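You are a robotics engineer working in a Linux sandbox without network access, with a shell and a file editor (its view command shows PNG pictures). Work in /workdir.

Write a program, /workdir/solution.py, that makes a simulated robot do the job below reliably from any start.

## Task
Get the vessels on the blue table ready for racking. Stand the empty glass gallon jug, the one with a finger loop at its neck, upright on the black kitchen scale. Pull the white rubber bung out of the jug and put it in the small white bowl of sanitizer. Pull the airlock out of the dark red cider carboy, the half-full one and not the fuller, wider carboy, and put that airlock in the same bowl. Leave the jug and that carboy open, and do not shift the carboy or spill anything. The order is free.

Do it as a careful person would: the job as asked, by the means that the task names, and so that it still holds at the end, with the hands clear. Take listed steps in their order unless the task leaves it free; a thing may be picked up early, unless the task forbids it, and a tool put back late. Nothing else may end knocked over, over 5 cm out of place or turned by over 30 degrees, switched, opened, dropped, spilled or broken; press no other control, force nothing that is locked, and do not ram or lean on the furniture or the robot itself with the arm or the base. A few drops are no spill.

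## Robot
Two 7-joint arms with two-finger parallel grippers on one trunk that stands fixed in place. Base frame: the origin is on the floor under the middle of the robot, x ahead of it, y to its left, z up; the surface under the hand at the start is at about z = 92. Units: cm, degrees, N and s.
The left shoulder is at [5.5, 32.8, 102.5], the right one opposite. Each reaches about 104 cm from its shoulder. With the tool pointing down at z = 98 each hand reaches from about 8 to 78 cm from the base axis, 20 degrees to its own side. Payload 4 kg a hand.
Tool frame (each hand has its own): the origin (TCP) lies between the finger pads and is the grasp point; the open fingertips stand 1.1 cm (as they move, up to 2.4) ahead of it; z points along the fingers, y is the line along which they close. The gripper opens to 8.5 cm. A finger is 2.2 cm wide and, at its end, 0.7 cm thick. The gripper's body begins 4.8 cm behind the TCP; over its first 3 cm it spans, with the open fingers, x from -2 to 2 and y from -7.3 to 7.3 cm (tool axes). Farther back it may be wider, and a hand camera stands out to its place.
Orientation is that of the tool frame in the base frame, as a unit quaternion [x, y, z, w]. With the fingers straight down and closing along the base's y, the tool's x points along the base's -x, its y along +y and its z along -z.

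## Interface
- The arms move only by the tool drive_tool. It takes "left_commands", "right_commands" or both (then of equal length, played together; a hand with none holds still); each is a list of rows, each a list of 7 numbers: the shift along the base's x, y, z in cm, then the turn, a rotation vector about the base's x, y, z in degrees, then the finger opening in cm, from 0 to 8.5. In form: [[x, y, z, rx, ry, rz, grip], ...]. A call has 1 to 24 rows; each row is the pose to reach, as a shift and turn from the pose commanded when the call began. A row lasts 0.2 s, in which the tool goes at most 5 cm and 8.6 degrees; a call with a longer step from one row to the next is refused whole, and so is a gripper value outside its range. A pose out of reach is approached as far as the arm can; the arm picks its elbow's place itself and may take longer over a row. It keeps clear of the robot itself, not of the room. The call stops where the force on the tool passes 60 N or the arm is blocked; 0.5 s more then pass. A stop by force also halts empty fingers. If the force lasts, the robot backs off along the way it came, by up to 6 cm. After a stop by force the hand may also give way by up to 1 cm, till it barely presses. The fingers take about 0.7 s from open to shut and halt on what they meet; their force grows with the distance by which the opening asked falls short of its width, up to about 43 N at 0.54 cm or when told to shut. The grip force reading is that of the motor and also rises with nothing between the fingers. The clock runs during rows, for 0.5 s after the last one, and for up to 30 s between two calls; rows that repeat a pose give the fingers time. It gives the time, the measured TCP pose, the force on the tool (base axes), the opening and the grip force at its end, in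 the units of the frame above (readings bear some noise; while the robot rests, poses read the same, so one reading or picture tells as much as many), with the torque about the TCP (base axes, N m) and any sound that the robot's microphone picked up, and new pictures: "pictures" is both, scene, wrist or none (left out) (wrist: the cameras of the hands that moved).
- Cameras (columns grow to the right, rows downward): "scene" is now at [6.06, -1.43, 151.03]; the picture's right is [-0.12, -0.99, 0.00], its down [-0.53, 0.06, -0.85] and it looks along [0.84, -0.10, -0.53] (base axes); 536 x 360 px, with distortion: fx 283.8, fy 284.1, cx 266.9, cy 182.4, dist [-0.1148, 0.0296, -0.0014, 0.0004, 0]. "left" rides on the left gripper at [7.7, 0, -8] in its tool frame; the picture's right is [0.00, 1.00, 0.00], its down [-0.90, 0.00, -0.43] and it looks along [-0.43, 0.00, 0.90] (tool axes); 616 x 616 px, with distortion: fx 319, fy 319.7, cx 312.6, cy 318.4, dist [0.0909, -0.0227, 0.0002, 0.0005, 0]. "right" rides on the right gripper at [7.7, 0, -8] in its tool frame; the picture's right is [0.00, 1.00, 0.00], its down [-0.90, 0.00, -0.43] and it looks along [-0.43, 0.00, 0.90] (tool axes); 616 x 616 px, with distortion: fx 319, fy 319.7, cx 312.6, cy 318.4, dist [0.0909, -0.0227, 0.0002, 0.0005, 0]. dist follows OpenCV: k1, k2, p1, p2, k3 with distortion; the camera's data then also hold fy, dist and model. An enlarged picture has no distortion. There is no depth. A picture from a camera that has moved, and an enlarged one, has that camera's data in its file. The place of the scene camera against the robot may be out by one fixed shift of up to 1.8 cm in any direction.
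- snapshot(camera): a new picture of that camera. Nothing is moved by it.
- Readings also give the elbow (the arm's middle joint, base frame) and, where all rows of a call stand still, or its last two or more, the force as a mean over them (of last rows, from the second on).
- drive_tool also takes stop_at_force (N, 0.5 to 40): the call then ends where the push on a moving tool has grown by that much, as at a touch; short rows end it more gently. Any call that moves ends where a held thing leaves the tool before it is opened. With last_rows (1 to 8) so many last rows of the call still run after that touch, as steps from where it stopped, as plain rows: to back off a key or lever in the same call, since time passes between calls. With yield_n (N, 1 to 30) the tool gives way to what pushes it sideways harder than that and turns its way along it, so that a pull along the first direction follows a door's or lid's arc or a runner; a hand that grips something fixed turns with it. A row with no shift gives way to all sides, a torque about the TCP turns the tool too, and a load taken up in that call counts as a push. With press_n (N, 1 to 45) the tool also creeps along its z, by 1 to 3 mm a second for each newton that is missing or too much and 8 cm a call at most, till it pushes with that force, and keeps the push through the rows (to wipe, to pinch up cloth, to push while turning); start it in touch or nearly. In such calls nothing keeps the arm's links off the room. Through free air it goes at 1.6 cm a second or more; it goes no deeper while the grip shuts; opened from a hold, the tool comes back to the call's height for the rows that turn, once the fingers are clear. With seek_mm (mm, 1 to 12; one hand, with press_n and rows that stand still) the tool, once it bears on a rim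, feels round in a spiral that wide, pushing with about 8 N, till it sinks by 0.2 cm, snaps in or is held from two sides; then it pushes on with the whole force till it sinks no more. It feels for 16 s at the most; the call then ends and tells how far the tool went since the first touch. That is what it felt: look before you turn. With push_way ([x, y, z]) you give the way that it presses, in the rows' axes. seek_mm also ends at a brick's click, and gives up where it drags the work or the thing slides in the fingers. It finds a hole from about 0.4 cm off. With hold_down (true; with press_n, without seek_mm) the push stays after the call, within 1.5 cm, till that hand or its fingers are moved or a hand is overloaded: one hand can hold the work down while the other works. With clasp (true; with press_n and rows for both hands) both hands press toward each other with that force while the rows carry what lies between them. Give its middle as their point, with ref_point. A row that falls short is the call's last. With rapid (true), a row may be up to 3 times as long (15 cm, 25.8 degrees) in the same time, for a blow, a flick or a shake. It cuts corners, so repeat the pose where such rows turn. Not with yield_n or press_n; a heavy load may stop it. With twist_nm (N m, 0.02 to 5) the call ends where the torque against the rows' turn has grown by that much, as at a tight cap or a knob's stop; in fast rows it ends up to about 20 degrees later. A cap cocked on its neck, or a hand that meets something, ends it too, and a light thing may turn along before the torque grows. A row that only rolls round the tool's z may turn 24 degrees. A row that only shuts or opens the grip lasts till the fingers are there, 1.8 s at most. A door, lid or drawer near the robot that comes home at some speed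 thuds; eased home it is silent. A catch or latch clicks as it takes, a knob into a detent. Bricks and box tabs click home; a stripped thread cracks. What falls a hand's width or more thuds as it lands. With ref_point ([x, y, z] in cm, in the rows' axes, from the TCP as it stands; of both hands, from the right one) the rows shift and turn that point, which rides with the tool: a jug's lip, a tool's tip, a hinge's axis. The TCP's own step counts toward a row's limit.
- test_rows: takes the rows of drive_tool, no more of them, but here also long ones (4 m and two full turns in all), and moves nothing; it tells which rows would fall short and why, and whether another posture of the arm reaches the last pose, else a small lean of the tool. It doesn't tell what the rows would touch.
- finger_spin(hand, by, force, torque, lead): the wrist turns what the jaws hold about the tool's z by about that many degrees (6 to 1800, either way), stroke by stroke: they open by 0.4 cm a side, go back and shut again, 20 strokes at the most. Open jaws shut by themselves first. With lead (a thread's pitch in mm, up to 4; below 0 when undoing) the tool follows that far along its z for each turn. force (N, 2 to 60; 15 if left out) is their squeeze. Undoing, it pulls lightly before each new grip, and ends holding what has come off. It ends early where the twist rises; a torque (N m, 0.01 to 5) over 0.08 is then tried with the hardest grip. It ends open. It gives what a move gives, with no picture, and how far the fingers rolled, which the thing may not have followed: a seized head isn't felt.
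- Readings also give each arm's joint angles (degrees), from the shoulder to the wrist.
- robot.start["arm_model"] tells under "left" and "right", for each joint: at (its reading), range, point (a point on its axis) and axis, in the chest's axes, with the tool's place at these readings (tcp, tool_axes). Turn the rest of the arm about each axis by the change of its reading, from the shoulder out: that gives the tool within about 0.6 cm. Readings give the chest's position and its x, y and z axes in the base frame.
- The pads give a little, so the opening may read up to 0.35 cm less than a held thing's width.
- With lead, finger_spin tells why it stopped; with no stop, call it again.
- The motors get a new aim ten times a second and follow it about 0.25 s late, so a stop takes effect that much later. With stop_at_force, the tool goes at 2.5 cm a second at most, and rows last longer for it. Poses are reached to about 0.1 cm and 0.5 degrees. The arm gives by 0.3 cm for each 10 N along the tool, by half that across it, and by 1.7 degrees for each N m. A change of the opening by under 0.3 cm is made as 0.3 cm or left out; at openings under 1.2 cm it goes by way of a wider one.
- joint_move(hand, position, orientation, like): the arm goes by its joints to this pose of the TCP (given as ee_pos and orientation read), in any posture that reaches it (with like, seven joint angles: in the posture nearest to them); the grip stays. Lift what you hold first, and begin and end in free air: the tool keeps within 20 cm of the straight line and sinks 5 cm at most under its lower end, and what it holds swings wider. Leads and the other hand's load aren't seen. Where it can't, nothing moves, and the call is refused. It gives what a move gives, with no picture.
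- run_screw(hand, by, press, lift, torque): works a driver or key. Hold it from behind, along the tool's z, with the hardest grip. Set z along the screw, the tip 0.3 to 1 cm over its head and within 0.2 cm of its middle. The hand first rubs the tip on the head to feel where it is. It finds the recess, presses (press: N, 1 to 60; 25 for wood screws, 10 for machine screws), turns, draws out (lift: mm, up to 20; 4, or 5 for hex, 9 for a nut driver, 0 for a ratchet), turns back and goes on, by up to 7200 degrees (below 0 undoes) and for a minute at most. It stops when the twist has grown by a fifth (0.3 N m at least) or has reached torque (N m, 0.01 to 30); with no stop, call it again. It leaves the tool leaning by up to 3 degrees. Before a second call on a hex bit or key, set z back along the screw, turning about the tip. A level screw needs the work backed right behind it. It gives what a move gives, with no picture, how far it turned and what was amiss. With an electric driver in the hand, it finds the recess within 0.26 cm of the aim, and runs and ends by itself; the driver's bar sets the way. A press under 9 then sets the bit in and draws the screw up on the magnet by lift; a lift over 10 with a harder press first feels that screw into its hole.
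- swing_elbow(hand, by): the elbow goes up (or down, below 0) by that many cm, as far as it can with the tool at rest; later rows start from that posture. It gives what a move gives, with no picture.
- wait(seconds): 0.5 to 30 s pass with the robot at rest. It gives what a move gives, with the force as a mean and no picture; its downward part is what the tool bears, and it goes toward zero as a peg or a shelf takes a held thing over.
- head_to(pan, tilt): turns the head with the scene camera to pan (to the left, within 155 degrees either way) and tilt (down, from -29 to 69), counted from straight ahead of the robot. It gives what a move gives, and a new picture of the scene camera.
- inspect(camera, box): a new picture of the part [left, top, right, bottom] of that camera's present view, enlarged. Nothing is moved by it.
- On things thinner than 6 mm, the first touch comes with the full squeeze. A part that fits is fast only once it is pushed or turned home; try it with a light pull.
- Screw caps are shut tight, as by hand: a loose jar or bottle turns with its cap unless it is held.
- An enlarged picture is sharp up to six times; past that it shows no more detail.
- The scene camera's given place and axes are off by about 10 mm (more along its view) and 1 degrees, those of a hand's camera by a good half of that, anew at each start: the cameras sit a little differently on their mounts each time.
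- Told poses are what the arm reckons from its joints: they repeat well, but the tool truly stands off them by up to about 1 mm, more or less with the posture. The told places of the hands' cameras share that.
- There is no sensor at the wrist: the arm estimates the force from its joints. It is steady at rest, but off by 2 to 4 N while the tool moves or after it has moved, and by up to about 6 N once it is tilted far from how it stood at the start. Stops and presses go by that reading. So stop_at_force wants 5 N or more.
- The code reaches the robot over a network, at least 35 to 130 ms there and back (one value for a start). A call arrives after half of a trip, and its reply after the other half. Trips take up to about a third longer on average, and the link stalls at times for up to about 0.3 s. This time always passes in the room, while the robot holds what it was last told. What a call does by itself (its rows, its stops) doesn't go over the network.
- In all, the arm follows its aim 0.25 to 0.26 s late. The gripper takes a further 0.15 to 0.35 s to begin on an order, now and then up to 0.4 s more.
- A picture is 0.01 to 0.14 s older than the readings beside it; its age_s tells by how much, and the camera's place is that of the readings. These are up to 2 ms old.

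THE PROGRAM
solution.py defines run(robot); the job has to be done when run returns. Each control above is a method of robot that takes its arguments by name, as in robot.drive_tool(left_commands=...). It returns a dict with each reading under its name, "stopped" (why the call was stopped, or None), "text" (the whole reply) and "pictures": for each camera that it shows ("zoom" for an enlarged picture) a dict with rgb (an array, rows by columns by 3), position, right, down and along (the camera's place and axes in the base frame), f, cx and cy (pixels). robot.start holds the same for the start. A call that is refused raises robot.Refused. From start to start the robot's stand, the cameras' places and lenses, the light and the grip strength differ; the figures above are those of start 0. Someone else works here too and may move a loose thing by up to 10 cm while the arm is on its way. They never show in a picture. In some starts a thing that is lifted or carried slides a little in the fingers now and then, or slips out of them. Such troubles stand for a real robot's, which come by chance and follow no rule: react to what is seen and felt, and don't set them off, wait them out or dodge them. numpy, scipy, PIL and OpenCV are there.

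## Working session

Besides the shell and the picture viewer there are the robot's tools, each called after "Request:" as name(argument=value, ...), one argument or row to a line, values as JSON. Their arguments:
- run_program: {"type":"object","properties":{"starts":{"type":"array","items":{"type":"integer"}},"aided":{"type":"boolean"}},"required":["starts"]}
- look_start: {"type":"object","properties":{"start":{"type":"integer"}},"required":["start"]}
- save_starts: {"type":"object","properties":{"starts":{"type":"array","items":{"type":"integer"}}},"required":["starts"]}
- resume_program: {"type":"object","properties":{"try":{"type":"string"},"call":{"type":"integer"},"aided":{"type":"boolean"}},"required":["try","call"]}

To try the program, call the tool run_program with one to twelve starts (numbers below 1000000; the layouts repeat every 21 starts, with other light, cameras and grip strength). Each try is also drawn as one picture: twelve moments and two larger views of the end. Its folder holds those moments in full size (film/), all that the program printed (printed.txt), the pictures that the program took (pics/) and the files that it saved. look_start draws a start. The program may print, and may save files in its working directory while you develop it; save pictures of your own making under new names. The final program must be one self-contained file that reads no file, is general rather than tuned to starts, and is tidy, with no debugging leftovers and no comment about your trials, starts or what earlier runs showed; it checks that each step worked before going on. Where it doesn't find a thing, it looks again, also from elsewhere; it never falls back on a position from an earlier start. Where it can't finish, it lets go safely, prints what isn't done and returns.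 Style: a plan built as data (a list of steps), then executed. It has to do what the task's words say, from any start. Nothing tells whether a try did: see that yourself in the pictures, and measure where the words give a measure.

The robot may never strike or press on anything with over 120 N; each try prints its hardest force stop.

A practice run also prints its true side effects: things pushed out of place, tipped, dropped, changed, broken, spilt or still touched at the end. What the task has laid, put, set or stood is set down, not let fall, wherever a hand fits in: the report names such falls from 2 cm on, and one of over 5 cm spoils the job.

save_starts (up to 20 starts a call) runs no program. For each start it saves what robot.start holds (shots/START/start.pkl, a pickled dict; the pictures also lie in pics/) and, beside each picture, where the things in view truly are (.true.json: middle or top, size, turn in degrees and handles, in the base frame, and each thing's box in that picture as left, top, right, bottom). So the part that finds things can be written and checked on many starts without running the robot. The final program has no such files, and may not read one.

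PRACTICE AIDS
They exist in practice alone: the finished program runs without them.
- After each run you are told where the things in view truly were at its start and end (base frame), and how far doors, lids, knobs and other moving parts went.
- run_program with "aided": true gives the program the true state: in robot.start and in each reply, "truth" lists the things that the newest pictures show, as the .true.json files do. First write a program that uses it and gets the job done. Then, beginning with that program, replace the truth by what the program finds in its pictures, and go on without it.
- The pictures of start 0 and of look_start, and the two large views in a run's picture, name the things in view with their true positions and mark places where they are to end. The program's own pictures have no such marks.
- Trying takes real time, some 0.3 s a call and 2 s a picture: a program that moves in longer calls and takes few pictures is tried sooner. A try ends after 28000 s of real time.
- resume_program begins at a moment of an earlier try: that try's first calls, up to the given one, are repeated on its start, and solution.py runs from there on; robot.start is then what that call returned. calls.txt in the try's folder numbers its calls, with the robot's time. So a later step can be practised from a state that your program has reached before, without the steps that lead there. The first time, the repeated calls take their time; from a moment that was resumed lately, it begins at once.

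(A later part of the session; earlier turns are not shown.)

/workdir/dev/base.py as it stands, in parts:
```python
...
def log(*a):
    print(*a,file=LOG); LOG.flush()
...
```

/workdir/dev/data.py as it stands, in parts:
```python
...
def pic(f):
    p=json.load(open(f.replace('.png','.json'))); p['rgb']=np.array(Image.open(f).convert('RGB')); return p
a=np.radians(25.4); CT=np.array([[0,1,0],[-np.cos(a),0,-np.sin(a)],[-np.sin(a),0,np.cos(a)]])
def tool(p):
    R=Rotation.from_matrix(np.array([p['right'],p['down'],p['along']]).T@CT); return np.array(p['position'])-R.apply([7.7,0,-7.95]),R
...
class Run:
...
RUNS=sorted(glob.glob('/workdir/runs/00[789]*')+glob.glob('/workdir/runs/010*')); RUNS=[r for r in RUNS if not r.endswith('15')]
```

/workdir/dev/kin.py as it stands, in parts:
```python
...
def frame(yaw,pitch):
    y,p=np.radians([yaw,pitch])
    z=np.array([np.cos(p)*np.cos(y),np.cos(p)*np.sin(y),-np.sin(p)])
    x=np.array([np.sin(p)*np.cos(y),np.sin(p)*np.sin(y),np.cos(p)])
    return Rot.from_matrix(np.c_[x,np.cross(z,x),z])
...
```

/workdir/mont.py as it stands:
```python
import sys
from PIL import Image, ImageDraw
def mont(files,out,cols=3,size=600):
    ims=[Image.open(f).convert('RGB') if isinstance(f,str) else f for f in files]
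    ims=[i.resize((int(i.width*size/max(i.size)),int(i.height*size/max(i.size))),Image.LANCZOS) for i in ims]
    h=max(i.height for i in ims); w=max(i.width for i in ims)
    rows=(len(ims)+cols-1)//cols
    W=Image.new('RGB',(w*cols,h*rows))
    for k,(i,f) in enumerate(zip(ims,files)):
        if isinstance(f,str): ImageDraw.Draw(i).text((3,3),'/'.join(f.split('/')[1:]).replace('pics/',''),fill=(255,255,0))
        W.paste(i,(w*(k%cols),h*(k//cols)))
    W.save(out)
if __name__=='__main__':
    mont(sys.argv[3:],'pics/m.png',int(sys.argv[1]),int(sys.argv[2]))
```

View /workdir/pics/m.png

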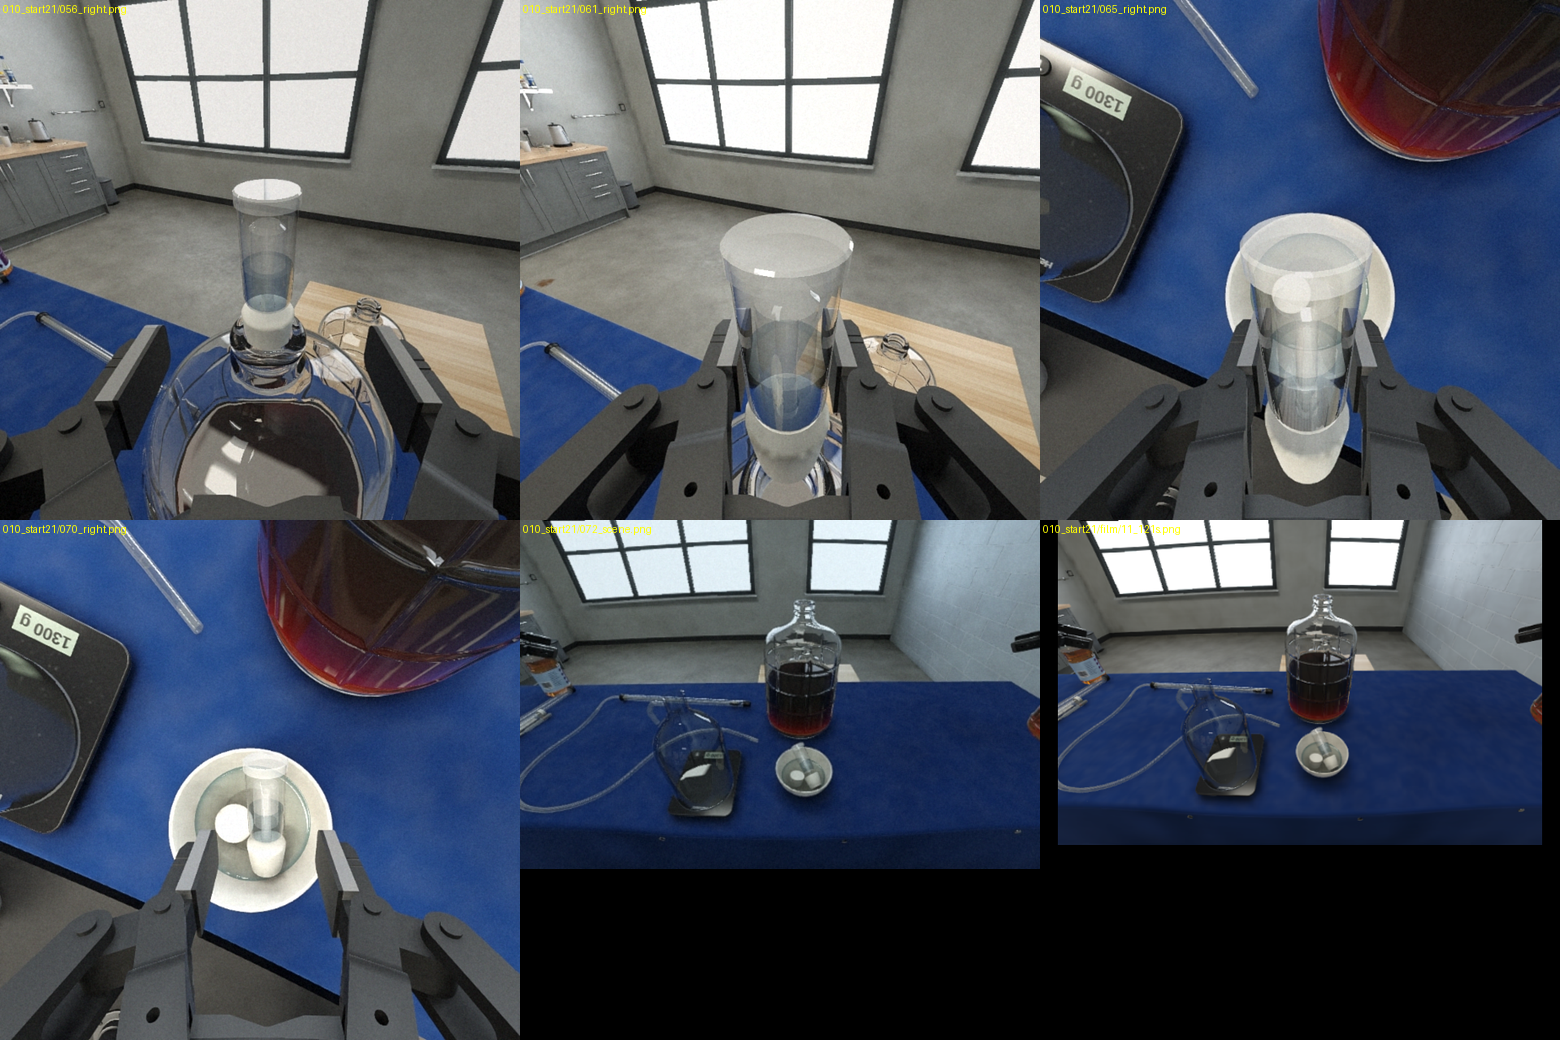

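```bash
cd /workdir && cat > dev/main.py <<'EOF'
"""Get the vessels on the blue table ready for racking.

The right hand stands the jug on the scale and steadies it while the left hand pulls the bung
and sets it in the bowl. The right hand then lays the cider carboy's airlock beside the bung.
Things are found by fitting the outlines of simple solids to the pictures.
Units are cm, degrees and N, in the base frame. The list of steps, PLAN, is at the end.
"""
from dataclasses import dataclass
from itertools import product
from typing import Callable, NamedTuple

import cv2
import numpy as np
from numpy.linalg import norm
from scipy.spatial.transform import Rotation

UP = np.array([0.0, 0.0, 1.0])
TABLE = 92.0
TRAVEL_HEIGHT = TABLE + 42
ATTEMPTS = 4

NECK_BELOW_TOP = 4.5    # from the top of the seated bung down to where the jug is held
NECK_WIDTH = 4.35
ALLOWED_SLIDE = 0.7
RIM_CLEARANCE = 4.0     # under the carried jug, over the bowl
CARBOY_BERTH = 24.0     # between the axes of the carried jug and the carboy
ARM_GIVE = 0.06         # cm for each N of vertical load on a level hand

HEAD_LOOKOUTS = [(0, 35), (35, 35), (-35, 35)]                  # pan, tilt
HAND_LOOKOUTS = [(45, 48, -40), (40, 38, -15), (54, 52, -75)]   # x, y, yaw; mirrored on the right
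ELBOW_OUT = [-90, 35, -95, 60, -15, 100, 60]


class Setback(Exception):
    """A step did not work out."""


# ---------------------------------------------------------------- geometry

def level(vector):
    return np.array([vector[0], vector[1], 0.0])


def at_height(point, z):
    return level(point) + z * UP


def unit(vector):
    return vector / max(norm(vector), 1e-9)


def spin(yaw):
    return Rotation.from_euler("z", yaw, degrees=True)


def heading(yaw):
    return spin(yaw).apply([1.0, 0.0, 0.0])


def pointing(yaw, pitch):
    """The tool's rotation with the fingers toward yaw, pitched down, and the camera on top."""
    return Rotation.from_euler("ZYZ", [yaw, 90 + pitch, 180], degrees=True)


def along(rotation):
    return rotation.apply([0.0, 0.0, 1.0])


def lathe(*profile):
    """Points on a round solid, from its (radius, z) profile."""
    angles = np.linspace(0, 2 * np.pi, 48, endpoint=False)
    return np.array([(r * np.cos(a), r * np.sin(a), z) for r, z in profile for a in angles])


def slab(length, width, corner, *heights):
    """Points on a plate with rounded corners."""
    rings = lathe(*[(corner, z) for z in heights])
    return rings + np.sign(rings) * [length / 2 - corner, width / 2 - corner, 0]


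# ---------------------------------------------------------------- the things

@dataclass(frozen=True, eq=False)
class Model:
    """What a thing looks like."""
    name: str
    parts: list             # convex solids, as points round the thing's origin
    height: float           # of that origin over the table
    layer: str              # the layer of a View in which the thing stands out
    grain: float            # how closely the solids match it
    least_score: float
    yaws: range = range(1)


STOPPER = lathe((1.8, 0), (2.0, -0.3), (1.55, -3.4))
AIRLOCK_PARTS = [lathe((1.8, 0), (2.0, -0.3), (1.75, -2.1)), lathe((1.9, 8.8), (1.9, 7.9))]

BUNG = Model("bung", [STOPPER], 32.55, "pale", 0.1, 0.75)
AIRLOCK = Model("airlock", AIRLOCK_PARTS, 44.9, "pale", 0.1, 0.38)
BOWL = Model("bowl", [lathe((7.5, -0.1), (6.8, -3), (4, -6.8))], 6.8, "white", 0.28, 0.42)
CARBOY = Model("half-full carboy", [lathe((10.6, 0.7), (11.4, 2.5), (11.4, 19.2))],
               0.0, "dark", 0.6, 0.4)
SCALE = Model("scale", [slab(22, 17, 2, -0.1, -1.5)], 1.8, "solid", 0.35, 0.5, range(0, 180, 20))
DISPLAY = Model("scale's display", [slab(2.4, 6, 0.1, 0)], 1.8, "pale", 0.2, 0.4)
DISPLAY_OFFSET = 8.7    # along the scale, from its middle
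PAN_OFFSET = -1.8


@dataclass(frozen=True, eq=False)
class Plug:
    """A thing that goes from a vessel's mouth into the bowl."""
    model: Model
    hand: str
    width: float
    middle: float           # height of its middle over the model's origin
    yaw: float              # of the hand in the bowl
    pitch: float
    spot: tuple             # where its middle comes to rest, from the middle of the bowl's rim


BUNG_PLUG = Plug(BUNG, "left", 3.9, -1.7, -40, 70, (-0.85, 1.8, -4.0))
AIRLOCK_PLUG = Plug(AIRLOCK, "right", 3.5, 2.7, 25, 68, (1.3, -1.1, -0.4))


# ---------------------------------------------------------------- vision

class Sighting(NamedTuple):
    score: float
    place: np.ndarray
    yaw: float = 0.0


def best(sightings):
    return max(sightings, key=lambda sighting: sighting.score)


class View:
    """A picture and its camera. Its layers are high on a kind of thing and low around it."""

    def __init__(self, picture, correction=0.0):
        self.origin = np.asarray(picture["position"]) + correction
        self.axes = np.array([picture["right"], picture["down"], picture["along"]])
        self.focal = np.array([picture["f"], picture.get("fy", picture["f"])])
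        self.centre = np.array([picture["cx"], picture["cy"]])
        self.k1, self.k2 = picture.get("dist", (0, 0))[:2]
        red, green, blue = cv2.split(cv2.GaussianBlur(np.float32(picture["rgb"]), (0, 0), 0.7))
        not_blue = 1 - np.clip(((blue - red) / (blue + red + 20) - 0.12) / 0.25, 0, 1)
        grey = np.minimum(np.minimum(red, green), blue)
        self.layers = {"solid": not_blue,
                       "white": not_blue * np.clip(grey / 110, 0, 1),
                       "dark": not_blue * np.clip((110 - green) / 50, 0, 1),
                       "pale": 2.5 * np.log(grey + 30)}
        self.blurred = {}

    def project(self, points):
        local = (points - self.origin) @ self.axes.T
        xy = local[..., :2] / np.maximum(local[..., 2:], 0.1)
        r2 = np.minimum((xy ** 2).sum(-1, keepdims=True), 2.5)
        return xy * (1 + self.k1 * r2 + self.k2 * r2 ** 2) * self.focal + self.centre

    def sample(self, layer, pixels, blur):
        """The blurred layer at these pixels; NaN outside the picture."""
        blur = min(round(2 * blur) / 2, 12)
        if (layer, blur) not in self.blurred:
            self.blurred[layer, blur] = cv2.GaussianBlur(self.layers[layer], (0, 0), blur)
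        return cv2.remap(self.blurred[layer, blur], np.float32(np.clip(pixels, -9, 9999)), None,
                         cv2.INTER_LINEAR, borderMode=cv2.BORDER_CONSTANT, borderValue=np.nan)

    def outline(self, solid, count=64):
        """Points of a convex solid spread along its silhouette, and the outward normals there."""
        pixels = self.project(solid)
        hull = cv2.convexHull(np.float32(pixels), returnPoints=False).ravel()
        hull = np.append(hull, hull[0])
        edges = np.diff(pixels[hull], axis=0)
        lengths = norm(edges, axis=1) + 1e-9
        arc = np.append(0, np.cumsum(lengths))
        stops = (np.arange(count) + 0.5) / count * arc[-1]
        points = np.column_stack([np.interp(stops, arc, axis) for axis in solid[hull].T])
        normals = edges[:, ::-1] * [1, -1] / lengths[:, None]
        return points, normals[np.searchsorted(arc, stops) - 1]

    def contrast(self, layer, outline, shifts, gap):
        """For each shift of the outline, how clearly the layer falls off across it (up to 1)."""
        points, normals = outline
        gap = max(1.5, gap * self.focal[0] / norm(points.mean(0) - self.origin))
        pixels = self.project(points + shifts[:, None])
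        inside = self.sample(layer, pixels - gap * normals, gap / 2)
        outside = self.sample(layer, pixels + gap * normals, gap / 2)
        return np.nan_to_num(np.tanh(2 * (inside - outside))).mean(1)


def grid(reach, step):
    counts = np.round(np.divide(reach, step))
    return step * np.array(list(product(*[np.arange(-n, n + 1) for n in counts])))


def climb(score, start, reach, grain, rounds=6):
    """The highest score within reach of the start and its place, on ever finer grids."""
    place, step = np.array(start, float), 4 * grain
    for _ in range(rounds):
        shifts = grid(reach, step)
        scores = score(place, shifts, max(step, grain))
        place = place + shifts[scores.argmax()]
        reach, step = np.minimum(reach, 1.5 * step), step / 2
    return float(scores.max()), place


def fit(views, model, near, reach, yaw=0.0, rounds=6):
    """Where the model, turned by yaw, best matches all the views, close to a place."""
    parts = [spin(yaw).apply(part) for part in model.parts]

    def score(place, shifts, gap):
        return np.mean([view.contrast(model.layer, view.outline(part + place), shifts, gap)
                        for view in views for part in parts], axis=0)

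    return Sighting(*climb(score, near, reach, model.grain, rounds), yaw)


def search(views, model, middle, reach):
    """The model's best match at any yaw, in a wide level area."""
    rough = [fit(views, model, middle + tile, (4, 4, 0), yaw, rounds=1)
             for tile in grid((*reach, 0), 8) for yaw in model.yaws]
    rough.sort(key=lambda sighting: -sighting.score)
    turns = range(-9, 10, 3) if len(model.yaws) > 1 else [0]
    return best(fit(views, model, guess.place, (2, 2, 0), guess.yaw + turn)
                for guess in rough[:8] for turn in turns)


# ---------------------------------------------------------------- the robot

class Link:
    """The robot and its newest readings."""

    def __init__(self, robot):
        self.robot = robot
        self.readings = dict(robot.start)

    def call(self, control, **arguments):
        try:
            reply = getattr(self.robot, control)(**arguments)
        except self.robot.Refused as refusal:
            raise Setback(f"{control} was refused: {refusal}") from refusal
        self.readings.update(reply)
        return reply


class Arm:
    """One arm with its gripper and camera."""
    OPEN = 8.5
    MOST_ROWS = 24

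    def __init__(self, link, name):
        self.link, self.name = link, name
        self.side = 1 if name == "left" else -1
        self.opening = self.OPEN
        self.camera_error = np.zeros(3)
        self.pad_views = [self.pad_view(link.readings["pictures"][name])]

    @property
    def position(self):
        return np.array(self.link.readings[f"{self.name}_ee_pos"])

    @property
    def rotation(self):
        return Rotation.from_quat(self.link.readings[f"{self.name}_orientation"])

    @property
    def load(self):
        """The downward force on the hand."""
        return -self.link.readings[f"{self.name}_force"][2]

    @property
    def width(self):
        return self.link.readings[f"{self.name}_width"]

    @property
    def holding(self):
        return self.opening == 0 and self.width > 1.5

    def picture(self):
        return self.link.call("snapshot", camera=self.name)["pictures"][self.name]

    def look(self):
        return View(self.picture(), self.rotation.apply(self.camera_error))

    def pad_view(self, picture):
        """A view, the tool's rotation, and the free edges of both open finger pads in it."""
        view, edges = View(picture), []
        for side in (-1, 1):
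            pad = np.array(list(product((-1.05, 1.05), (4.25 * side, 4.88 * side), (-2.65, 1.0))))
            points, normals = view.outline(self.position + self.rotation.apply(pad))
            x, _, z = self.rotation.inv().apply(points - self.position).T
            free = (z > 0.4) | ((x < -1) & (z > -1.5))
            edges.append((points[free], normals[free]))
        return view, self.rotation, edges

    def calibrate(self):
        """Measure how far the camera sits off its told place, by the pads against the table."""
        def score(error, shifts, gap):
            return np.max([[view.contrast("solid", edge, -rotation.apply(error + shifts), gap)
                            for edge in edges]
                           for view, rotation, edges in self.pad_views], axis=0).mean(0)

        for lookout in HAND_LOOKOUTS:
            self.move(*self.lookout_pose(lookout))
            self.pad_views.append(self.pad_view(self.picture()))
            quality, self.camera_error = climb(score, np.zeros(3), (2, 2, 2), 0.06)
            if quality > 0.5:
                return
        raise Setback(f"the {self.name} camera does not show its finger pads")

    def lookout_pose(self, lookout=HAND_LOOKOUTS[0]):
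        x, y, yaw = lookout
        return np.array([x, y * self.side, TRAVEL_HEIGHT]), pointing(yaw * self.side, 35)

    def rows(self, shift, turn, count):
        return [[*map(float, np.append(shift, turn) * (row + 1) / count), self.opening]
                for row in range(min(count, self.MOST_ROWS))]

    def drive(self, shift, turn, count, **options):
        """Play rows along a straight line; gives the reason if they were stopped."""
        held = self.holding
        commands = {f"{self.name}_commands": self.rows(shift, turn, count)}
        reply = self.link.call("drive_tool", **commands, **options)
        if held and not self.holding:
            raise Setback(f"the {self.name} hand lost what it held")
        return reply["stopped"]

    def move(self, position, rotation=None, step=4.0):
        """Go straight to a pose, by so many cm a row, and make sure of having got there."""
        rotation = self.rotation if rotation is None else rotation
        for slack in (0.1, 1.0, 1.0, 1.0):
            shift = position - self.position
            turn = (rotation * self.rotation.inv()).as_rotvec(degrees=True)
            if norm(shift) < slack and norm(turn) < 4 * slack:
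                return
            count = int(np.ceil(max(norm(shift) / step, norm(turn) / 8)))
            stopped = self.drive(shift, turn, count)
            if stopped:
                raise Setback(stopped)
        raise Setback(f"the {self.name} hand does not reach {np.round(position)}")

    def swing(self, position, rotation):
        """Go to a pose in free air by the joints, ending with the elbow out."""
        self.link.call("joint_move", hand=self.name, position=position.tolist(),
                       orientation=rotation.as_quat().tolist(), like=ELBOW_OUT)
        if norm(position - self.position) > 1:
            raise Setback(f"the {self.name} arm was held up")

    def touch_down(self, distance, force):
        """Sink slowly until something bears the hand's load."""
        floor = self.position[2] - distance
        for _ in range(int(distance // 8) + 1):
            way = self.position[2] - floor
            count = max(1, int(np.ceil(way / 0.35)))
            if self.drive(-way * UP, np.zeros(3), count, stop_at_force=force):
                return
        raise Setback(f"the {self.name} hand felt nothing under it")

    def unload(self):
        """Neither bear nor press the standing thing in the hand."""
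        self.drive(-ARM_GIVE * self.load * UP, np.zeros(3), 4)

    def set_opening(self, opening):
        self.opening = opening
        self.drive(np.zeros(3), np.zeros(3), 2)

    def grip(self, width):
        """Shut the fingers, and open them again unless they hold something of this width."""
        self.set_opening(0)
        felt = self.width
        if abs(felt - width) > 0.5:
            self.set_opening(self.OPEN)
            raise Setback(f"the {self.name} fingers shut to {felt} cm instead of {width} cm")

    def back_out(self):
        self.move(self.position - 10 * along(self.rotation), step=2)

    def park(self):
        """Take the empty hand back along its fingers, up, and out to its own side."""
        position, rotation = self.lookout_pose()
        if norm(position - self.position) < 1:
            return
        if abs(self.position[2] - TRAVEL_HEIGHT) > 2:
            self.back_out()
        if self.position[2] < TRAVEL_HEIGHT - 2:
            self.move(at_height(self.position, TRAVEL_HEIGHT), rotation)
        self.opening = self.OPEN
        self.move(position, rotation)


# ---------------------------------------------------------------- the job

class Job:
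    """The steps. Each checks its outcome and may be begun again after a setback."""

    def __init__(self, robot):
        self.link = Link(robot)
        self.left, self.right = Arm(self.link, "left"), Arm(self.link, "right")
        self.arms = {"right": self.right, "left": self.left}
        self.seen = {}          # the newest Sighting of each model
        self.in_tool = {}       # the middle of each held plug, in its hand's frame

    # ---- keeping track of things

    def lookouts(self, model):
        """Views from one place after another. Small things need two views from a hand."""
        if model.grain > 0.2:
            for pan, tilt in HEAD_LOOKOUTS:
                yield [View(self.link.call("head_to", pan=pan, tilt=tilt)["pictures"]["scene"])]
        for arm in self.arms.values():
            if not arm.holding:
                arm.park()
                for lookout in HAND_LOOKOUTS:
                    position, rotation = arm.lookout_pose(lookout)
                    arm.move(position + rotation.apply([0, 8 * arm.side, 0]), rotation)
                    first = arm.look()
                    arm.move(position)
                    yield [first, arm.look()]
                arm.park()

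    def find(self, model):
        """Where a thing was last seen; if it has been lost sight of, look all over the table."""
        if model not in self.seen:
            for views in self.lookouts(model):
                sighting = search(views, model, np.array([60, 0, TABLE + model.height]), (32, 72))
                if sighting.score >= model.least_score:
                    self.seen[model] = sighting
                    break
            else:
                raise Setback(f"the {model.name} is nowhere to be seen")
        return self.seen[model].place

    def track(self, model, view):
        """Find a thing anew round where it was last seen; gives how far from there it is."""
        expected = self.seen.pop(model).place
        sighting = search([view], model, expected, (8, 8))
        if sighting.score < model.least_score:
            raise Setback(f"the {model.name} is not where it was expected")
        self.seen[model] = sighting
        return norm(sighting.place - expected)

    def home_in(self, arm, model, stations):
        """Near a thing by (offset, rotation) stations and measure its place from all of them.

        If it turns out to have moved, begin again at the first station.
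        """
        views = []
        for _ in range(3 * len(stations)):
            offset, rotation = stations[len(views)]
            arm.move(self.find(model) + offset, rotation)
            view = arm.look()
            stayed = self.track(model, view) < (1.5 if views else 4.0)
            views = views + [view] if stayed else []
            if len(views) == len(stations):
                return fit(views, model, self.find(model), (1, 1, len(views) - 1),
                           self.seen[model].yaw).place
        raise Setback(f"the {model.name} does not stay in one place")

    def measure_held(self, arm, model, expected):
        """Where an upright thing really is in the hand; it may have slid down."""
        view = arm.look()
        sighting = best(fit([view], model, expected - slide * UP, (1.2, 1.2, 0.8))
                        for slide in range(5))
        if sighting.score < 0.6 * model.least_score:
            raise Setback(f"the {model.name} is not seen in the {arm.name} hand")
        return sighting.place

    def locate_pan(self):
        """The middle of the scale's pan, which lies toward the end without the display."""
        station = np.array([0, 22, 38]), pointing(-75, 40)
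        middle = self.home_in(self.left, SCALE, [station])
        view = self.left.look()
        display = best(fit([view], DISPLAY, middle + DISPLAY_OFFSET * heading(yaw), (1, 1, 0), yaw)
                       for yaw in self.seen[SCALE].yaw + np.array([0, 180]))
        if display.score < DISPLAY.least_score:
            return middle
        return middle + PAN_OFFSET * heading(display.yaw)

    # ---- getting ready

    def raise_hand(self, hand):
        arm = self.arms[hand]
        if arm.position[2] < TRAVEL_HEIGHT - 5:
            arm.move(arm.position + [-5, 0, 7])
            arm.move(np.array([36, 36 * arm.side, TRAVEL_HEIGHT - 1]), pointing(180, 117))
        arm.swing(*arm.lookout_pose())
        arm.calibrate()

    # ---- the jug

    def top_of_held_jug(self):
        return self.measure_held(self.right, BUNG, self.right.position + NECK_BELOW_TOP * UP)

    def jug_has_slid(self, top):
        return norm(top - NECK_BELOW_TOP * UP - self.right.position) > ALLOWED_SLIDE

    def grip_neck(self, top):
        """Take the standing jug by its neck, or take it anew."""
        if self.right.holding:
            self.right.unload()
            self.right.set_opening(Arm.OPEN)
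        self.right.move(top - NECK_BELOW_TOP * UP, step=2)
        self.right.grip(NECK_WIDTH)

    def lower_jug(self, top, spot):
        """Set the held jug down on a spot; gives where its top then is."""
        goal = spot + BUNG.height * UP
        gap = np.clip(top[2] - goal[2], 0, 3.5)
        self.right.move(self.right.position + goal - top + gap * UP, step=2)
        self.right.touch_down(gap + 2.5, force=20)
        top = self.top_of_held_jug()
        if abs(top[2] - goal[2]) > 1:
            raise Setback("the jug does not stand at the height that it should")
        return at_height(top, goal[2])

    def hoist_jug(self, top):
        """Bring the jug's foot well above the bowl's rim; gives where its top then is."""
        rise = TABLE + BOWL.height + RIM_CLEARANCE + BUNG.height - top[2]
        if rise < 1:
            return top
        self.right.move(self.right.position + rise * UP, step=1.5)
        return self.top_of_held_jug()

    def pick_up_jug(self):
        arm = self.right
        if not arm.holding:
            arm.park()
            grasp = pointing(70, 10)
            before = -NECK_BELOW_TOP * UP - 8 * along(grasp)
            self.grip_neck(self.home_in(arm, BUNG, [(before + 12 * UP, pointing(70, 35)),
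                                                    (before, grasp)]))
        top = self.hoist_jug(self.top_of_held_jug())
        if self.jug_has_slid(top):
            self.grip_neck(self.lower_jug(top, at_height(top, TABLE)))
            raise Setback("the jug slid in the fingers and was set down and taken anew")

    def stand_jug_on_scale(self):
        arm = self.right
        if not arm.holding:
            self.pick_up_jug()
        pan = self.locate_pan()
        self.hoist_jug(self.top_of_held_jug())
        start, goal = arm.position, at_height(pan, arm.position[2])
        carboy = at_height(self.find(CARBOY), start[2])
        nearest = min(np.linspace(start, goal), key=lambda point: norm(point - carboy))
        if norm(nearest - carboy) < CARBOY_BERTH:
            arm.move(carboy + (CARBOY_BERTH + 1) * unit(nearest - carboy), step=3)
        arm.move(goal, pointing(65, 10), step=3)
        if self.track(SCALE, self.left.look()) > 1.5:
            raise Setback("the scale has moved")
        top = self.lower_jug(self.top_of_held_jug(), pan)
        if self.jug_has_slid(top):
            self.grip_neck(top)
        self.seen[BUNG] = Sighting(1.0, top)

    def release_jug(self):
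        if self.right.holding:
            self.right.unload()
            self.right.set_opening(Arm.OPEN)
        self.right.park()

    # ---- the bung and the airlock

    def lift_out(self, plug, seat):
        """Lift a loosened plug clear of its vessel and see how it sits in the fingers."""
        arm = self.arms[plug.hand]
        arm.move(arm.position + 6.5 * UP, step=1)
        place = self.measure_held(arm, plug.model, seat + arm.position)
        self.in_tool[plug] = arm.rotation.inv().apply(place + plug.middle * UP - arm.position)

    def pull_bung(self):
        left, right = self.left, self.right
        grasp = pointing(-50, 60)
        hold = -0.2 * UP - 0.9 * along(grasp)
        if not left.holding:
            left.opening = Arm.OPEN
            top = self.home_in(left, BUNG, [(hold - 7 * along(grasp), grasp)])
            left.opening = 6.0
            left.move(top + hold, step=1.5)
            left.grip(BUNG_PLUG.width)
        neck_height = right.position[2]
        seated = left.position[2] - neck_height
        for _ in range(16):
            sink = 1.3 * max(0, right.position[2] - neck_height)
            reply = self.link.call("drive_tool", left_commands=left.rows(0.4 * UP, np.zeros(3), 2),
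                                   right_commands=right.rows(-sink * UP, np.zeros(3), 2))
            drawn = left.position[2] - right.position[2] - seated
            if "pop" in reply["text"] or reply["stopped"] or drawn > 1.5:
                break
        if not left.holding:
            raise Setback("the fingers slipped off the bung")
        self.lift_out(BUNG_PLUG, -hold)

    def pull_airlock(self):
        arm = self.right
        grasp = pointing(25, 8)
        hold = 3.4 * UP
        if not arm.holding:
            arm.park()
            self.seen[AIRLOCK] = Sighting(1.0, self.find(CARBOY) + AIRLOCK.height * UP)
            stations = [(hold - 16 * along(grasp) + [0, -8, 0], pointing(40, 8)),
                        (hold - 8 * along(grasp), grasp)]
            arm.move(self.home_in(arm, AIRLOCK, stations) + hold, step=2)
            arm.grip(AIRLOCK_PLUG.width)
        arm.move(arm.position + 1.5 * UP, step=0.25)
        self.lift_out(AIRLOCK_PLUG, -hold)

    def put_in_bowl(self, plug):
        arm = self.arms[plug.hand]
        if not arm.holding:
            raise Setback("lost")
        rotation = pointing(plug.yaw, plug.pitch)
        rest = plug.spot - rotation.apply(self.in_tool[plug])
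        way = level(self.find(BOWL) - arm.position)
        arm.move(arm.position + min(10, norm(way)) * unit(way))
        rim = self.home_in(arm, BOWL, [(16 * UP - 7 * heading(plug.yaw), rotation),
                                       (at_height(rest, 7), rotation)])
        arm.move(rim + rest + 2.5 * UP, step=2)
        arm.touch_down(5, force=6)
        if abs(arm.position[2] - (rim + rest)[2]) > 1.5:
            raise Setback(f"the {plug.model.name} does not come to rest in the bowl")
        arm.set_opening(plug.width + 1.1)
        arm.move(arm.position + 12 * UP, step=2)
        arm.look()
        arm.park()

    def let_go(self):
        pass


class Step(NamedTuple):
    goal: str
    action: Callable
    arguments: tuple = ()


PLAN = [
    Step("raise the right hand", Job.raise_hand, ("right",)),
    Step("raise the left hand", Job.raise_hand, ("left",)),
    Step("find the cider carboy", Job.find, (CARBOY,)),
    Step("find the scale", Job.find, (SCALE,)),
    Step("find the bowl", Job.find, (BOWL,)),
    Step("pick up the jug", Job.pick_up_jug),
    Step("stand the jug on the scale", Job.stand_jug_on_scale),
    Step("pull the bung out of the jug", Job.pull_bung),
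    Step("let go of the jug", Job.release_jug),
    Step("put the bung in the bowl", Job.put_in_bowl, (BUNG_PLUG,)),
    Step("pull the airlock out of the carboy", Job.pull_airlock),
    Step("put the airlock in the bowl", Job.put_in_bowl, (AIRLOCK_PLUG,)),
]


def carry_out(job, step):
    for _ in range(ATTEMPTS):
        try:
            step.action(job, *step.arguments)
            return True
        except Setback as setback:
            print(f"Could not yet {step.goal}: {setback}.")
    return False


def run(robot):
    job = Job(robot)
    for index, step in enumerate(PLAN):
        if not carry_out(job, step):
            job.let_go()
            print("Not done:", "; ".join(undone.goal for undone in PLAN[index:]))
            return
    print("Done: the jug stands on the scale; the bung and the airlock are in the bowl.")
EOF
cat > dev/shim.py <<'EOF'


# ======== dev shim
import time as _t
_LOG=open('log.txt','w')
def _log(*a): print(*a,file=_LOG); _LOG.flush()
_SH={'gallon jug with bung':'jug','kitchen scale pan':'pan','red cider carboy':'carboy','airlock':'airlock','weighing bowl':'bowl','rubber bung':'bung','kitchen scale':'scale'}
_call=Link.call; _T={}; _N=[0]; _HOOK=[]
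def _c(self,control,**a):
    for h in list(_HOOK): h(self,control,a)
    o=_call(self,control,**a); _N[0]+=1; r=self.readings
    hs=[h for h in('left','right') if h+'_commands' in a or a.get('hand')==h]
    x=[l[:90] for l in o['text'].split('\n') if l and not l.startswith(('left','right','chest','head pan','time_s','taken','stopped'))]
    _log(f"#{_N[0]} t={r['time_s']} {control[:5]}",a.get('camera',''),(o['stopped'] or '')[-50:],x or '',*[f"{h[0]}{r[h+'_ee_pos']} F{r[h+'_force']} w{r[h+'_width']} q{np.round(r[h+'_joint angles']).astype(int).tolist()}".replace(', ',',') for h in hs])
    for t in o.get('truth',[]):
        n=_SH.get(t['name'])
        if n and _T.get(n)!=t: _T[n]=t; _log('      T',n,t.get('centre',t.get('top')),t.get('yaw'),t.get('tilt'),t.get('foot_top_z'))
    return o
Link.call=_c
_fit,_search=fit,search; _in=[0]
def fit(views,model,*a,**k):
    s=_fit(views,model,*a,**k)
    if not _in[0]: _log('   fit',model.name.replace(' ','_'),len(views),'%.2f'%s.score,np.round(s.place,2).tolist(),s.yaw)
    return s
def search(views,model,*a,**k):
    _in[0]=1; s=_search(views,model,*a,**k); _in[0]=0
    _log('   search',model.name.replace(' ','_'),len(views),'%.2f'%s.score,np.round(s.place,2).tolist(),s.yaw); return s
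_cal=Arm.calibrate
def _k(self):
    _cal(self); _log('   cal',self.name,np.round(self.camera_error,3).tolist())
Arm.calibrate=_k
_co=carry_out; _STEP=[None]; _JOB=[None]
def carry_out(job,step):
    _log('==',step.goal); _STEP[0]=step.goal; _JOB[0]=job; return _co(job,step)
EOF
cat > dev/u1.py <<'EOF'
import sys,time,collections
import data
from data import Run,RUNS,pic,tool
from main import *
import main
from kin import frame
print((pointing(70,10)*frame(70,10).inv()).magnitude(),(pointing(180,117)*frame(180,117).inv()).magnitude())
def V(r,h,i):
    p=pic(r.f[h][i]); return View(p,tool(p)[1].apply(r.cal[h]) if h!='scene' else 0)
res=collections.defaultdict(list)
for d in RUNS[11:]:
    r=Run(d);T=r.T
    def rec(k,f,t):
        t0=time.time(); s=f(); res[k].append([*(s.place-t),s.score,time.time()-t0,(s.yaw+90)%180-90]); return s
    for m,n in((CARBOY,'carboy'),(SCALE,'scale'),(BOWL,'bowl')):
        t=at_height(T[n],92+m.height); rec('head '+n,lambda:search([V(r,'scene',1)],m,np.array([60,0,t[2]]),(32,72)),t)
    t=at_height(T['jug'],124.55); rec('find bung',lambda:search([V(r,'right',1)],BUNG,np.array([60,0,t[2]]),(32,72)),t)
    for i in(2,3): rec(f'track bung{i}',lambda:search([V(r,'right',i)],BUNG,t+[1.3,2.1,0],(8,8)),t)
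    t=at_height(T['airlock'],136.9)
    for i in(5,6): rec(f'track lock{i}',lambda:search([V(r,'right',i)],AIRLOCK,t+[1.3,2.1,0],(8,8)),t)
    for h,i,m,o in(('right',4,BUNG,4.5*UP),('right',7,AIRLOCK,-3.4*UP),('left',4,BUNG,.2*UP+.9*along(pointing(-50,60)))):
        t=tool(pic(r.f[h][i]))[0]+o; v=V(r,h,i); rec(f'held {h}{m.name}',lambda:best(fit([v],m,t-s*UP,(1.2,1.2,.8)) for s in range(5)),t)
    t=at_height(T['scale'],93.8); v=V(r,'left',1)
    for y in(0,180): rec(f'disp{y}',lambda:fit([v],DISPLAY,t+8.7*heading(y),(1,1,0),y),t+8.7*heading(y))
for k in res: a=np.array(res[k]); print('%-18s'%k,a[:,:3].mean(0),np.abs(a[:,:3]).max(0),'score %.2f %.2f t %.1f yaw %.0f'%(a[:,3].min(),a[:,3].max(),a[:,4].mean(),np.abs(a[:,5]).max()))
EOF
cd dev && python3 u1.py
```

```text
3.510833468576701e-16 1.6529836499704674e-16
head carboy        [ 1.25  0.06  0.00] [ 3.62  3.62  0.00] score 0.46 0.83 t 0.1 yaw 0
head scale         [ 1.57  0.92  0.00] [ 3.39  3.52  0.00] score 0.78 0.91 t 0.7 yaw 0
head bowl          [ 1.54  0.23  0.00] [ 3.47  2.66  0.00] score 0.63 0.90 t 0.1 yaw 0
find bung          [-0.10 -0.06  0.00] [ 0.31  0.36  0.00] score 0.88 0.99 t 0.4 yaw 0
track bung2        [-0.00  0.03  0.00] [ 0.16  0.19  0.00] score 0.96 0.98 t 0.1 yaw 0
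track bung3        [-0.07 -0.04  0.00] [ 0.21  0.27  0.00] score 0.93 0.97 t 0.1 yaw 0
track lock5        [-0.06  0.02  0.00] [ 0.50  0.40  0.00] score 0.65 0.75 t 0.1 yaw 0
track lock6        [-0.03  0.06  0.00] [ 0.34  0.18  0.00] score 0.56 0.72 t 0.1 yaw 0
held rightbung     [-0.05 -0.04 -0.23] [ 0.12  0.15  0.54] score 0.85 0.92 t 0.1 yaw 0
held rightairlock  [ 0.28  0.12 -0.10] [ 0.95  0.39  0.25] score 0.36 0.56 t 0.1 yaw 0
held leftbung      [-0.07 -0.04 -0.88] [ 0.14  0.09  1.51] score 0.67 0.90 t 0.1 yaw 0
disp0              [-0.07  0.16  0.00] [ 0.72  0.48  0.00] score 1.00 1.00 t 0.0 yaw 0
disp180            [-0.30 -0.04  0.00] [ 2.38  1.95  0.00] score 0.06 0.37 t 0.0 yaw 0
```

```bash
cd /workdir && python3 - <<'EOF'
s=open('dev/main.py').read()
s=s.replace("""        arm.touch_down(5, force=6)
        if abs(arm.position[2] - (rim + rest)[2]) > 1.5:""","""        arm.touch_down(6.5, force=6)
        if arm.position[2] > (rim + rest)[2] + 1.5:""")
s=s.replace('"pale", 0.2, 0.4)','"pale", 0.2, 0.6)')
open('dev/main.py','w').write(s)
EOF
cat dev/main.py dev/shim.py > solution.py
```

```text
(no output)
```

Request:
run_program(
  starts=[10,12,21],
)

```text
start 10: the program ran to its end; ended at 145 s after 89 calls; force stops 0; side effects: none; picture: runs/011_start10/film.png
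truly, at the start (base frame, cm): gallon jug with bung middle [53.0, -32.0, 107.2], turned 90.0 degrees; kitchen scale pan top [47.2, 22.0, 93.8], turned 90.0 degrees; red cider carboy middle [76.7, -5.9, 113.4], turned 94.0 degrees; airlock middle [76.7, -5.9, 139.6], turned 94.0 degrees; weighing bowl middle [49.0, -5.0, 95.4], turned 90.0 degrees; rubber bung middle [53.0, -32.0, 122.9], turned 90.0 degrees; kitchen scale middle [49.0, 22.0, 92.9], turned 90.0 degrees; kitchen scale tare button middle [57.6, 27.5, 93.9], slid to -0.0 (shut 0.0, open 0.2); clear hose middle [56.6, 59.1, 92.6]; hose end middle [66.7, 12.7, 92.6], turned 155.0 degrees
truly, at the end (base frame, cm): gallon jug with bung middle [47.1, 22.4, 109.0], turned 90.0 degrees; kitchen scale pan top [47.2, 22.0, 93.8], turned 90.0 degrees; red cider carboy middle [76.7, -5.9, 113.4], turned 94.0 degrees; airlock middle [50.4, -6.0, 98.0], turned 107.0 degrees; weighing bowl middle [49.0, -5.0, 95.4], turned 90.0 degrees; clear hose middle [56.6, 59.1, 92.6]
truly, parts that move: kitchen scale tare button slides from 0 (shut) to 2 (open) mm: -0 at the start, -0 to -0 on the way, -0 at the end
Done: the jug stands on the scale; the bung and the airlock are in the bowl.

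start 12: the program ran to its end; ended at 45 s after 26 calls; force stops 0; side effects: none; picture: runs/011_start12/film.png
truly, at the start (base frame, cm): gallon jug with bung middle [53.0, -32.0, 107.2], turned 90.0 degrees; kitchen scale pan top [47.2, 22.0, 93.8], turned 90.0 degrees; red cider carboy middle [76.7, -5.9, 113.4], turned 94.0 degrees; airlock middle [76.7, -5.9, 139.6], turned 94.0 degrees; weighing bowl middle [49.0, -5.0, 95.4], turned 90.0 degrees; rubber bung middle [53.0, -32.0, 122.9], turned 90.0 degrees; kitchen scale middle [49.0, 22.0, 92.9], turned 90.0 degrees; kitchen scale tare button middle [57.6, 27.5, 93.9], slid to -0.0 (shut 0.0, open 0.2); clear hose middle [56.6, 59.1, 92.6]
truly, at the end (base frame, cm): gallon jug with bung middle [53.4, -32.1, 107.2], turned 95.0 degrees; kitchen scale pan top [47.2, 22.0, 93.8], turned 90.0 degrees; red cider carboy middle [76.7, -5.9, 113.4], turned 94.0 degrees; airlock middle [76.7, -5.9, 139.6], turned 94.0 degrees; weighing bowl middle [49.0, -5.0, 95.4], turned 90.0 degrees; rubber bung middle [53.4, -32.1, 122.9], turned 95.0 degrees; clear hose middle [56.6, 59.1, 92.6]
truly, parts that move: kitchen scale tare button slides from 0 (shut) to 2 (open) mm: -0 at the start, -0 to -0 on the way, -0 at the end
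Could not yet pick up the jug: stopped in row 7 (right hand): the held thing left the tool; the commanded pose is now the measured one.
Could not yet pick up the jug: the bung is not seen in the right hand.
Could not yet pick up the jug: the bung is not seen in the right hand.
Could not yet pick up the jug: the bung is not seen in the right hand.
Not done: pick up the jug; stand the jug on the scale; pull the bung out of the jug; let go of the jug; put the bung in the bowl; pull the airlock out of the carboy; put the airlock in the bowl

start 21: the program ran to its end; ended at 148 s after 102 calls; force stops 0; side effects: none; picture: runs/011_start21/film.png
truly, at the start (base frame, cm): gallon jug with bung middle [48.0, -32.0, 107.2], turned 90.0 degrees; kitchen scale pan top [42.2, 22.0, 93.8], turned 90.0 degrees; red cider carboy middle [71.7, -5.9, 113.4], turned 94.0 degrees; airlock middle [71.7, -5.9, 139.6], turned 94.0 degrees; weighing bowl middle [44.0, -5.0, 95.4], turned 90.0 degrees; rubber bung middle [48.0, -32.0, 122.9], turned 90.0 degrees; kitchen scale middle [44.0, 22.0, 92.9], turned 90.0 degrees; kitchen scale tare button middle [52.6, 27.5, 93.9], slid to -0.0 (shut 0.0, open 0.2); clear hose middle [51.6, 59.1, 92.6]
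truly, at the end (base frame, cm): gallon jug with bung middle [41.8, 22.0, 109.0], turned 87.0 degrees; kitchen scale pan top [42.2, 22.0, 93.8], turned 90.0 degrees; red cider carboy middle [71.7, -5.9, 113.4], turned 94.0 degrees; airlock middle [45.8, -5.9, 97.8], turned 103.0 degrees; weighing bowl middle [44.0, -5.0, 95.4], turned 90.0 degrees; clear hose middle [51.6, 59.1, 92.6]
truly, parts that move: kitchen scale tare button slides from 0 (shut) to 2 (open) mm: -0 at the start, -0 to -0 on the way, -0 at the end
Could not yet let go of the jug: the right hand does not reach [ 45. -48. 134.].
Could not yet let go of the jug: the right hand does not reach [ 45. -48. 134.].
Could not yet let go of the jug: the right hand does not reach [ 45. -48. 134.].
Could not yet put the airlock in the bowl: the right hand does not reach [ 45. -48. 134.].
Could not yet put the airlock in the bowl: lost.
Could not yet put the airlock in the bowl: lost.
Could not yet put the airlock in the bowl: lost.
Not done: put the airlock in the bowl
```

```bash
cd /workdir && sed -n '/== pick/,$p' runs/011_start12/log.txt | cut -c1-170 | head -40; sed -n '/== stand/,/== put the bung/p' runs/011_start21/log.txt | grep -v '   fit' | cut -c1-230 | head -42; P=runs/011_start12; python3 mont.py 3 500 $(ls $P/pics/*right.png | tail -4 | head -2) $P/film/$(ls $P/film | tail -1)
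```

```text
== pick up the jug
#12 t=33.5 drive    r[39.88,-41.9,134.03] F[1.7,-1.1,0.6] w8.52 q[-139,17,-104,78,-36,90,71]
#13 t=33.5 snaps right  
#14 t=34.7 drive    r[45.06,-47.96,133.96] F[0.1,1.4,1.0] w8.52 q[-105,23,-81,65,-27,88,66]
#15 t=34.7 snaps right  
   search bung 2 0.95 [52.95, -31.95, 124.55] 0
#16 t=37.1 drive    r[50.28,-39.4,133.47] F[-1.2,-0.1,-1.5] w8.52 q[-67,36,-74,46,-17,102,66]
#17 t=37.1 snaps right  
   search bung 1 0.97 [53.04, -31.91, 124.55] 0
#18 t=38.7 drive    r[50.21,-39.31,121.47] F[-0.3,1.0,0.3] w8.52 q[-84,53,-81,84,-29,74,91]
#19 t=38.7 snaps right  
   search bung 1 0.97 [52.91, -31.98, 124.55] 0
   fit bung 2 0.96 [53.01, -31.84, 124.42] 0
#20 t=40.5 drive    r[53.08,-31.81,119.87] F[-1.3,0.9,-0.8] w8.52 q[-78,52,-81,92,-31,62,94]
#21 t=43.0 drive    r[53.03,-31.81,119.96] F[-1.3,2.5,0.6] w4.36 q[-78,52,-81,92,-32,61,94]
#22 t=43.0 snaps right  
   fit bung 1 0.85 [53.03, -31.88, 124.56] 0.0
   fit bung 1 0.85 [53.02, -31.77, 124.36] 0.0
   fit bung 1 0.85 [53.02, -31.77, 124.36] 0.0
   fit bung 1 0.41 [53.18, -30.17, 123.41] 0.0
   fit bung 1 0.28 [54.12, -30.3, 122.0] 0.0
#23 t=44.9 drive  e tool; the commanded pose is now the measured one  r[53.09,-31.77,128.89] F[-0.5,1.2,-0.4] w3.35 q[-78,45,-84,81,-34,69,84]
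#24 t=44.9 snaps right  
   fit bung 1 0.42 [52.92, -32.22, 131.49] 0.0
   fit bung 1 0.42 [52.92, -32.22, 131.49] 0.0
   fit bung 1 0.42 [52.92, -32.22, 131.49] 0.0
   fit bung 1 0.30 [52.95, -33.17, 130.38] 0.0
   fit bung 1 0.44 [52.84, -32.81, 127.93] 0.0
#25 t=44.9 snaps right  
   fit bung 1 0.36 [51.3, -33.61, 133.49] 0.0
   fit bung 1 0.31 [52.83, -32.62, 131.13] 0.0
   fit bung 1 0.31 [52.83, -32.62, 131.13] 0.0
   fit bung 1 0.31 [52.83, -32.62, 131.13] 0.0
   fit bung 1 0.35 [53.58, -30.44, 129.3] 0.0
#26 t=44.9 snaps right  
   fit bung 1 0.24 [51.58, -31.45, 131.69] 0.0
   fit bung 1 0.30 [51.68, -31.28, 131.08] 0.0
   fit bung 1 0.34 [52.04, -32.14, 130.86] 0.0
   fit bung 1 0.37 [52.67, -31.01, 129.68] 0.0
   fit bung 1 0.37 [52.67, -31.01, 129.68] 0.0
== stand the jug on the scale
#25 t=47.2 drive    l[45.47,43.04,131.75] F[-0.2,2.0,2.6] w8.53 q[-70,37,-76,44,-13,112,71]
#26 t=47.2 snaps left  
   search scale 1 0.93 [43.87, 21.81, 93.8] 0
#27 t=47.2 snaps left  
#28 t=47.2 snaps right  
#29 t=52.4 drive    r[42.06,21.84,130.64] F[1.1,-1.4,-14.4] w4.32 q[6,13,-54,96,-123,5,135]
#30 t=52.4 snaps left  
   search scale 1 0.83 [43.78, 21.81, 93.8] 0
#31 t=52.4 snaps right  
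#32 t=54.1 drive    r[42.06,21.83,125.39] F[0.8,-0.8,-12.7] w4.32 q[25,12,-30,104,-141,16,150]
#33 t=58.2 drive  es on the row's line, as far along as the tool got  r[41.96,21.81,122.03] F[-0.2,-1.4,-8.7] w4.32 q[39,13,-13,109,-148,24,156]
#34 t=58.2 snaps right  
== pull the bung out of the jug
#35 t=60.6 drive    l[39.31,24.79,133.02] F[2.6,2.7,1.3] w8.53 q[-116,9,-122,65,-13,98,42]
#36 t=60.6 snaps left  
   search bung 1 0.94 [42.07, 21.71, 126.35] 0
#37 t=62.3 drive    l[41.83,22.0,126.83] F[-0.4,-0.4,4.4] w6.03 q[-116,8,-123,77,-14,86,42]
#38 t=63.9 drive    l[41.84,22.03,126.89] F[0.1,0.2,4.9] w3.92 q[-116,8,-123,77,-14,86,42]
#39 t=64.9 drive    l[41.82,21.99,127.05] F[1.6,0.3,-3.7] w3.89 q[-116,8,-124,77,-13,86,42] r[42.1,21.81,122.21] F[0.6,-2.0,-8.0] w4.32 q[38,13,-14,109,-147,24,154]
#40 t=65.8 drive    l[41.83,22.0,127.17] F[0.6,3.2,-14.2] w3.89 q[-116,8,-123,76,-13,86,42] r[42.08,21.8,122.32] F[0.2,-3.8,1.9] w4.32 q[38,13,-14,108,-146,24,154]
#41 t=66.8 drive    l[41.84,21.93,127.37] F[-0.4,3.3,-21.5] w3.89 q[-116,8,-123,76,-13,86,42] r[42.13,21.78,122.47] F[0.4,-2.5,7.6] w4.32 q[38,12,-14,108,-147,24,154]
#42 t=67.8 drive   ['heard: pop'] l[41.78,21.95,128.63] F[0.0,-0.3,3.2] w3.89 q[-115,8,-122,74,-14,88,42] r[41.9,22.09,121.93] F[1.3,2.2,8.3] w4.35 q[39,13,-13,109,-148,25,156]
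#43 t=69.8 drive    l[41.73,21.99,134.97] F[-0.8,-1.2,0.0] w3.89 q[-118,-2,-109,56,-28,104,47]
#44 t=69.8 snaps left  
== let go of the jug
#45 t=71.4 drive    r[41.91,22.07,121.93] F[1.4,2.7,4.1] w4.35 q[39,13,-13,109,-148,25,156]
#46 t=73.9 drive    r[41.94,22.07,121.88] F[0.8,-0.1,-1.3] w8.53 q[39,13,-12,109,-148,25,156]
#47 t=75.4 drive    r[38.0,12.93,122.98] F[2.7,-0.3,-0.2] w8.53 q[31,0,-12,121,-131,29,139]
#48 t=79.7 drive    r[37.94,12.98,134.0] F[-1.1,-2.3,0.9] w8.53 q[100,2,35,76,-154,-54,148]
#49 t=83.7 drive    r[44.8,-46.21,133.88] F[-0.5,-1.3,-0.1] w8.53 q[118,-65,7,70,-107,-118,175]
#50 t=84.4 drive    r[44.78,-46.41,133.87] F[-1.4,-2.2,0.1] w8.53 q[118,-65,7,70,-107,-118,176]
#51 t=85.2 drive    r[44.72,-46.51,133.87] F[0.0,-0.1,0.8] w8.53 q[117,-65,7,71,-107,-117,175]
#52 t=86.0 drive    r[44.74,-46.64,133.84] F[-0.9,0.4,0.9] w8.53 q[117,-65,7,71,-107,-117,176]
#53 t=86.8 drive    r[44.67,-46.81,133.8] F[-0.9,-1.8,-1.9] w8.53 q[117,-65,6,71,-107,-117,175]
#54 t=87.6 drive    r[44.67,-46.79,133.81] F[-0.8,-1.8,-1.8] w8.53 q[117,-65,6,71,-107,-117,175]
#55 t=88.3 drive    r[44.67,-46.89,133.7] F[-1.5,-0.2,-2.4] w8.53 q[117,-66,6,71,-107,-117,175]
#56 t=89.1 drive    r[44.68,-47.04,133.72] F[0.1,-0.5,-1.6] w8.53 q[117,-66,6,71,-107,-117,176]
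#57 t=89.9 drive    r[44.68,-47.03,133.71] F[0.1,-0.5,-1.5] w8.53 q[117,-66,6,71,-107,-117,176]
#58 t=90.7 drive    r[44.66,-47.1,133.7] F[-0.3,-0.9,-1.1] w8.53 q[117,-66,6,71,-107,-117,175]
#59 t=91.5 drive    r[44.67,-47.09,133.71] F[-0.2,-0.9,-1.1] w8.53 q[117,-66,6,71,-107,-117,175]
#60 t=92.2 drive    r[44.67,-47.09,133.7] F[-0.2,-0.9,-1.1] w8.53 q[117,-66,6,71,-107,-117,175]
```

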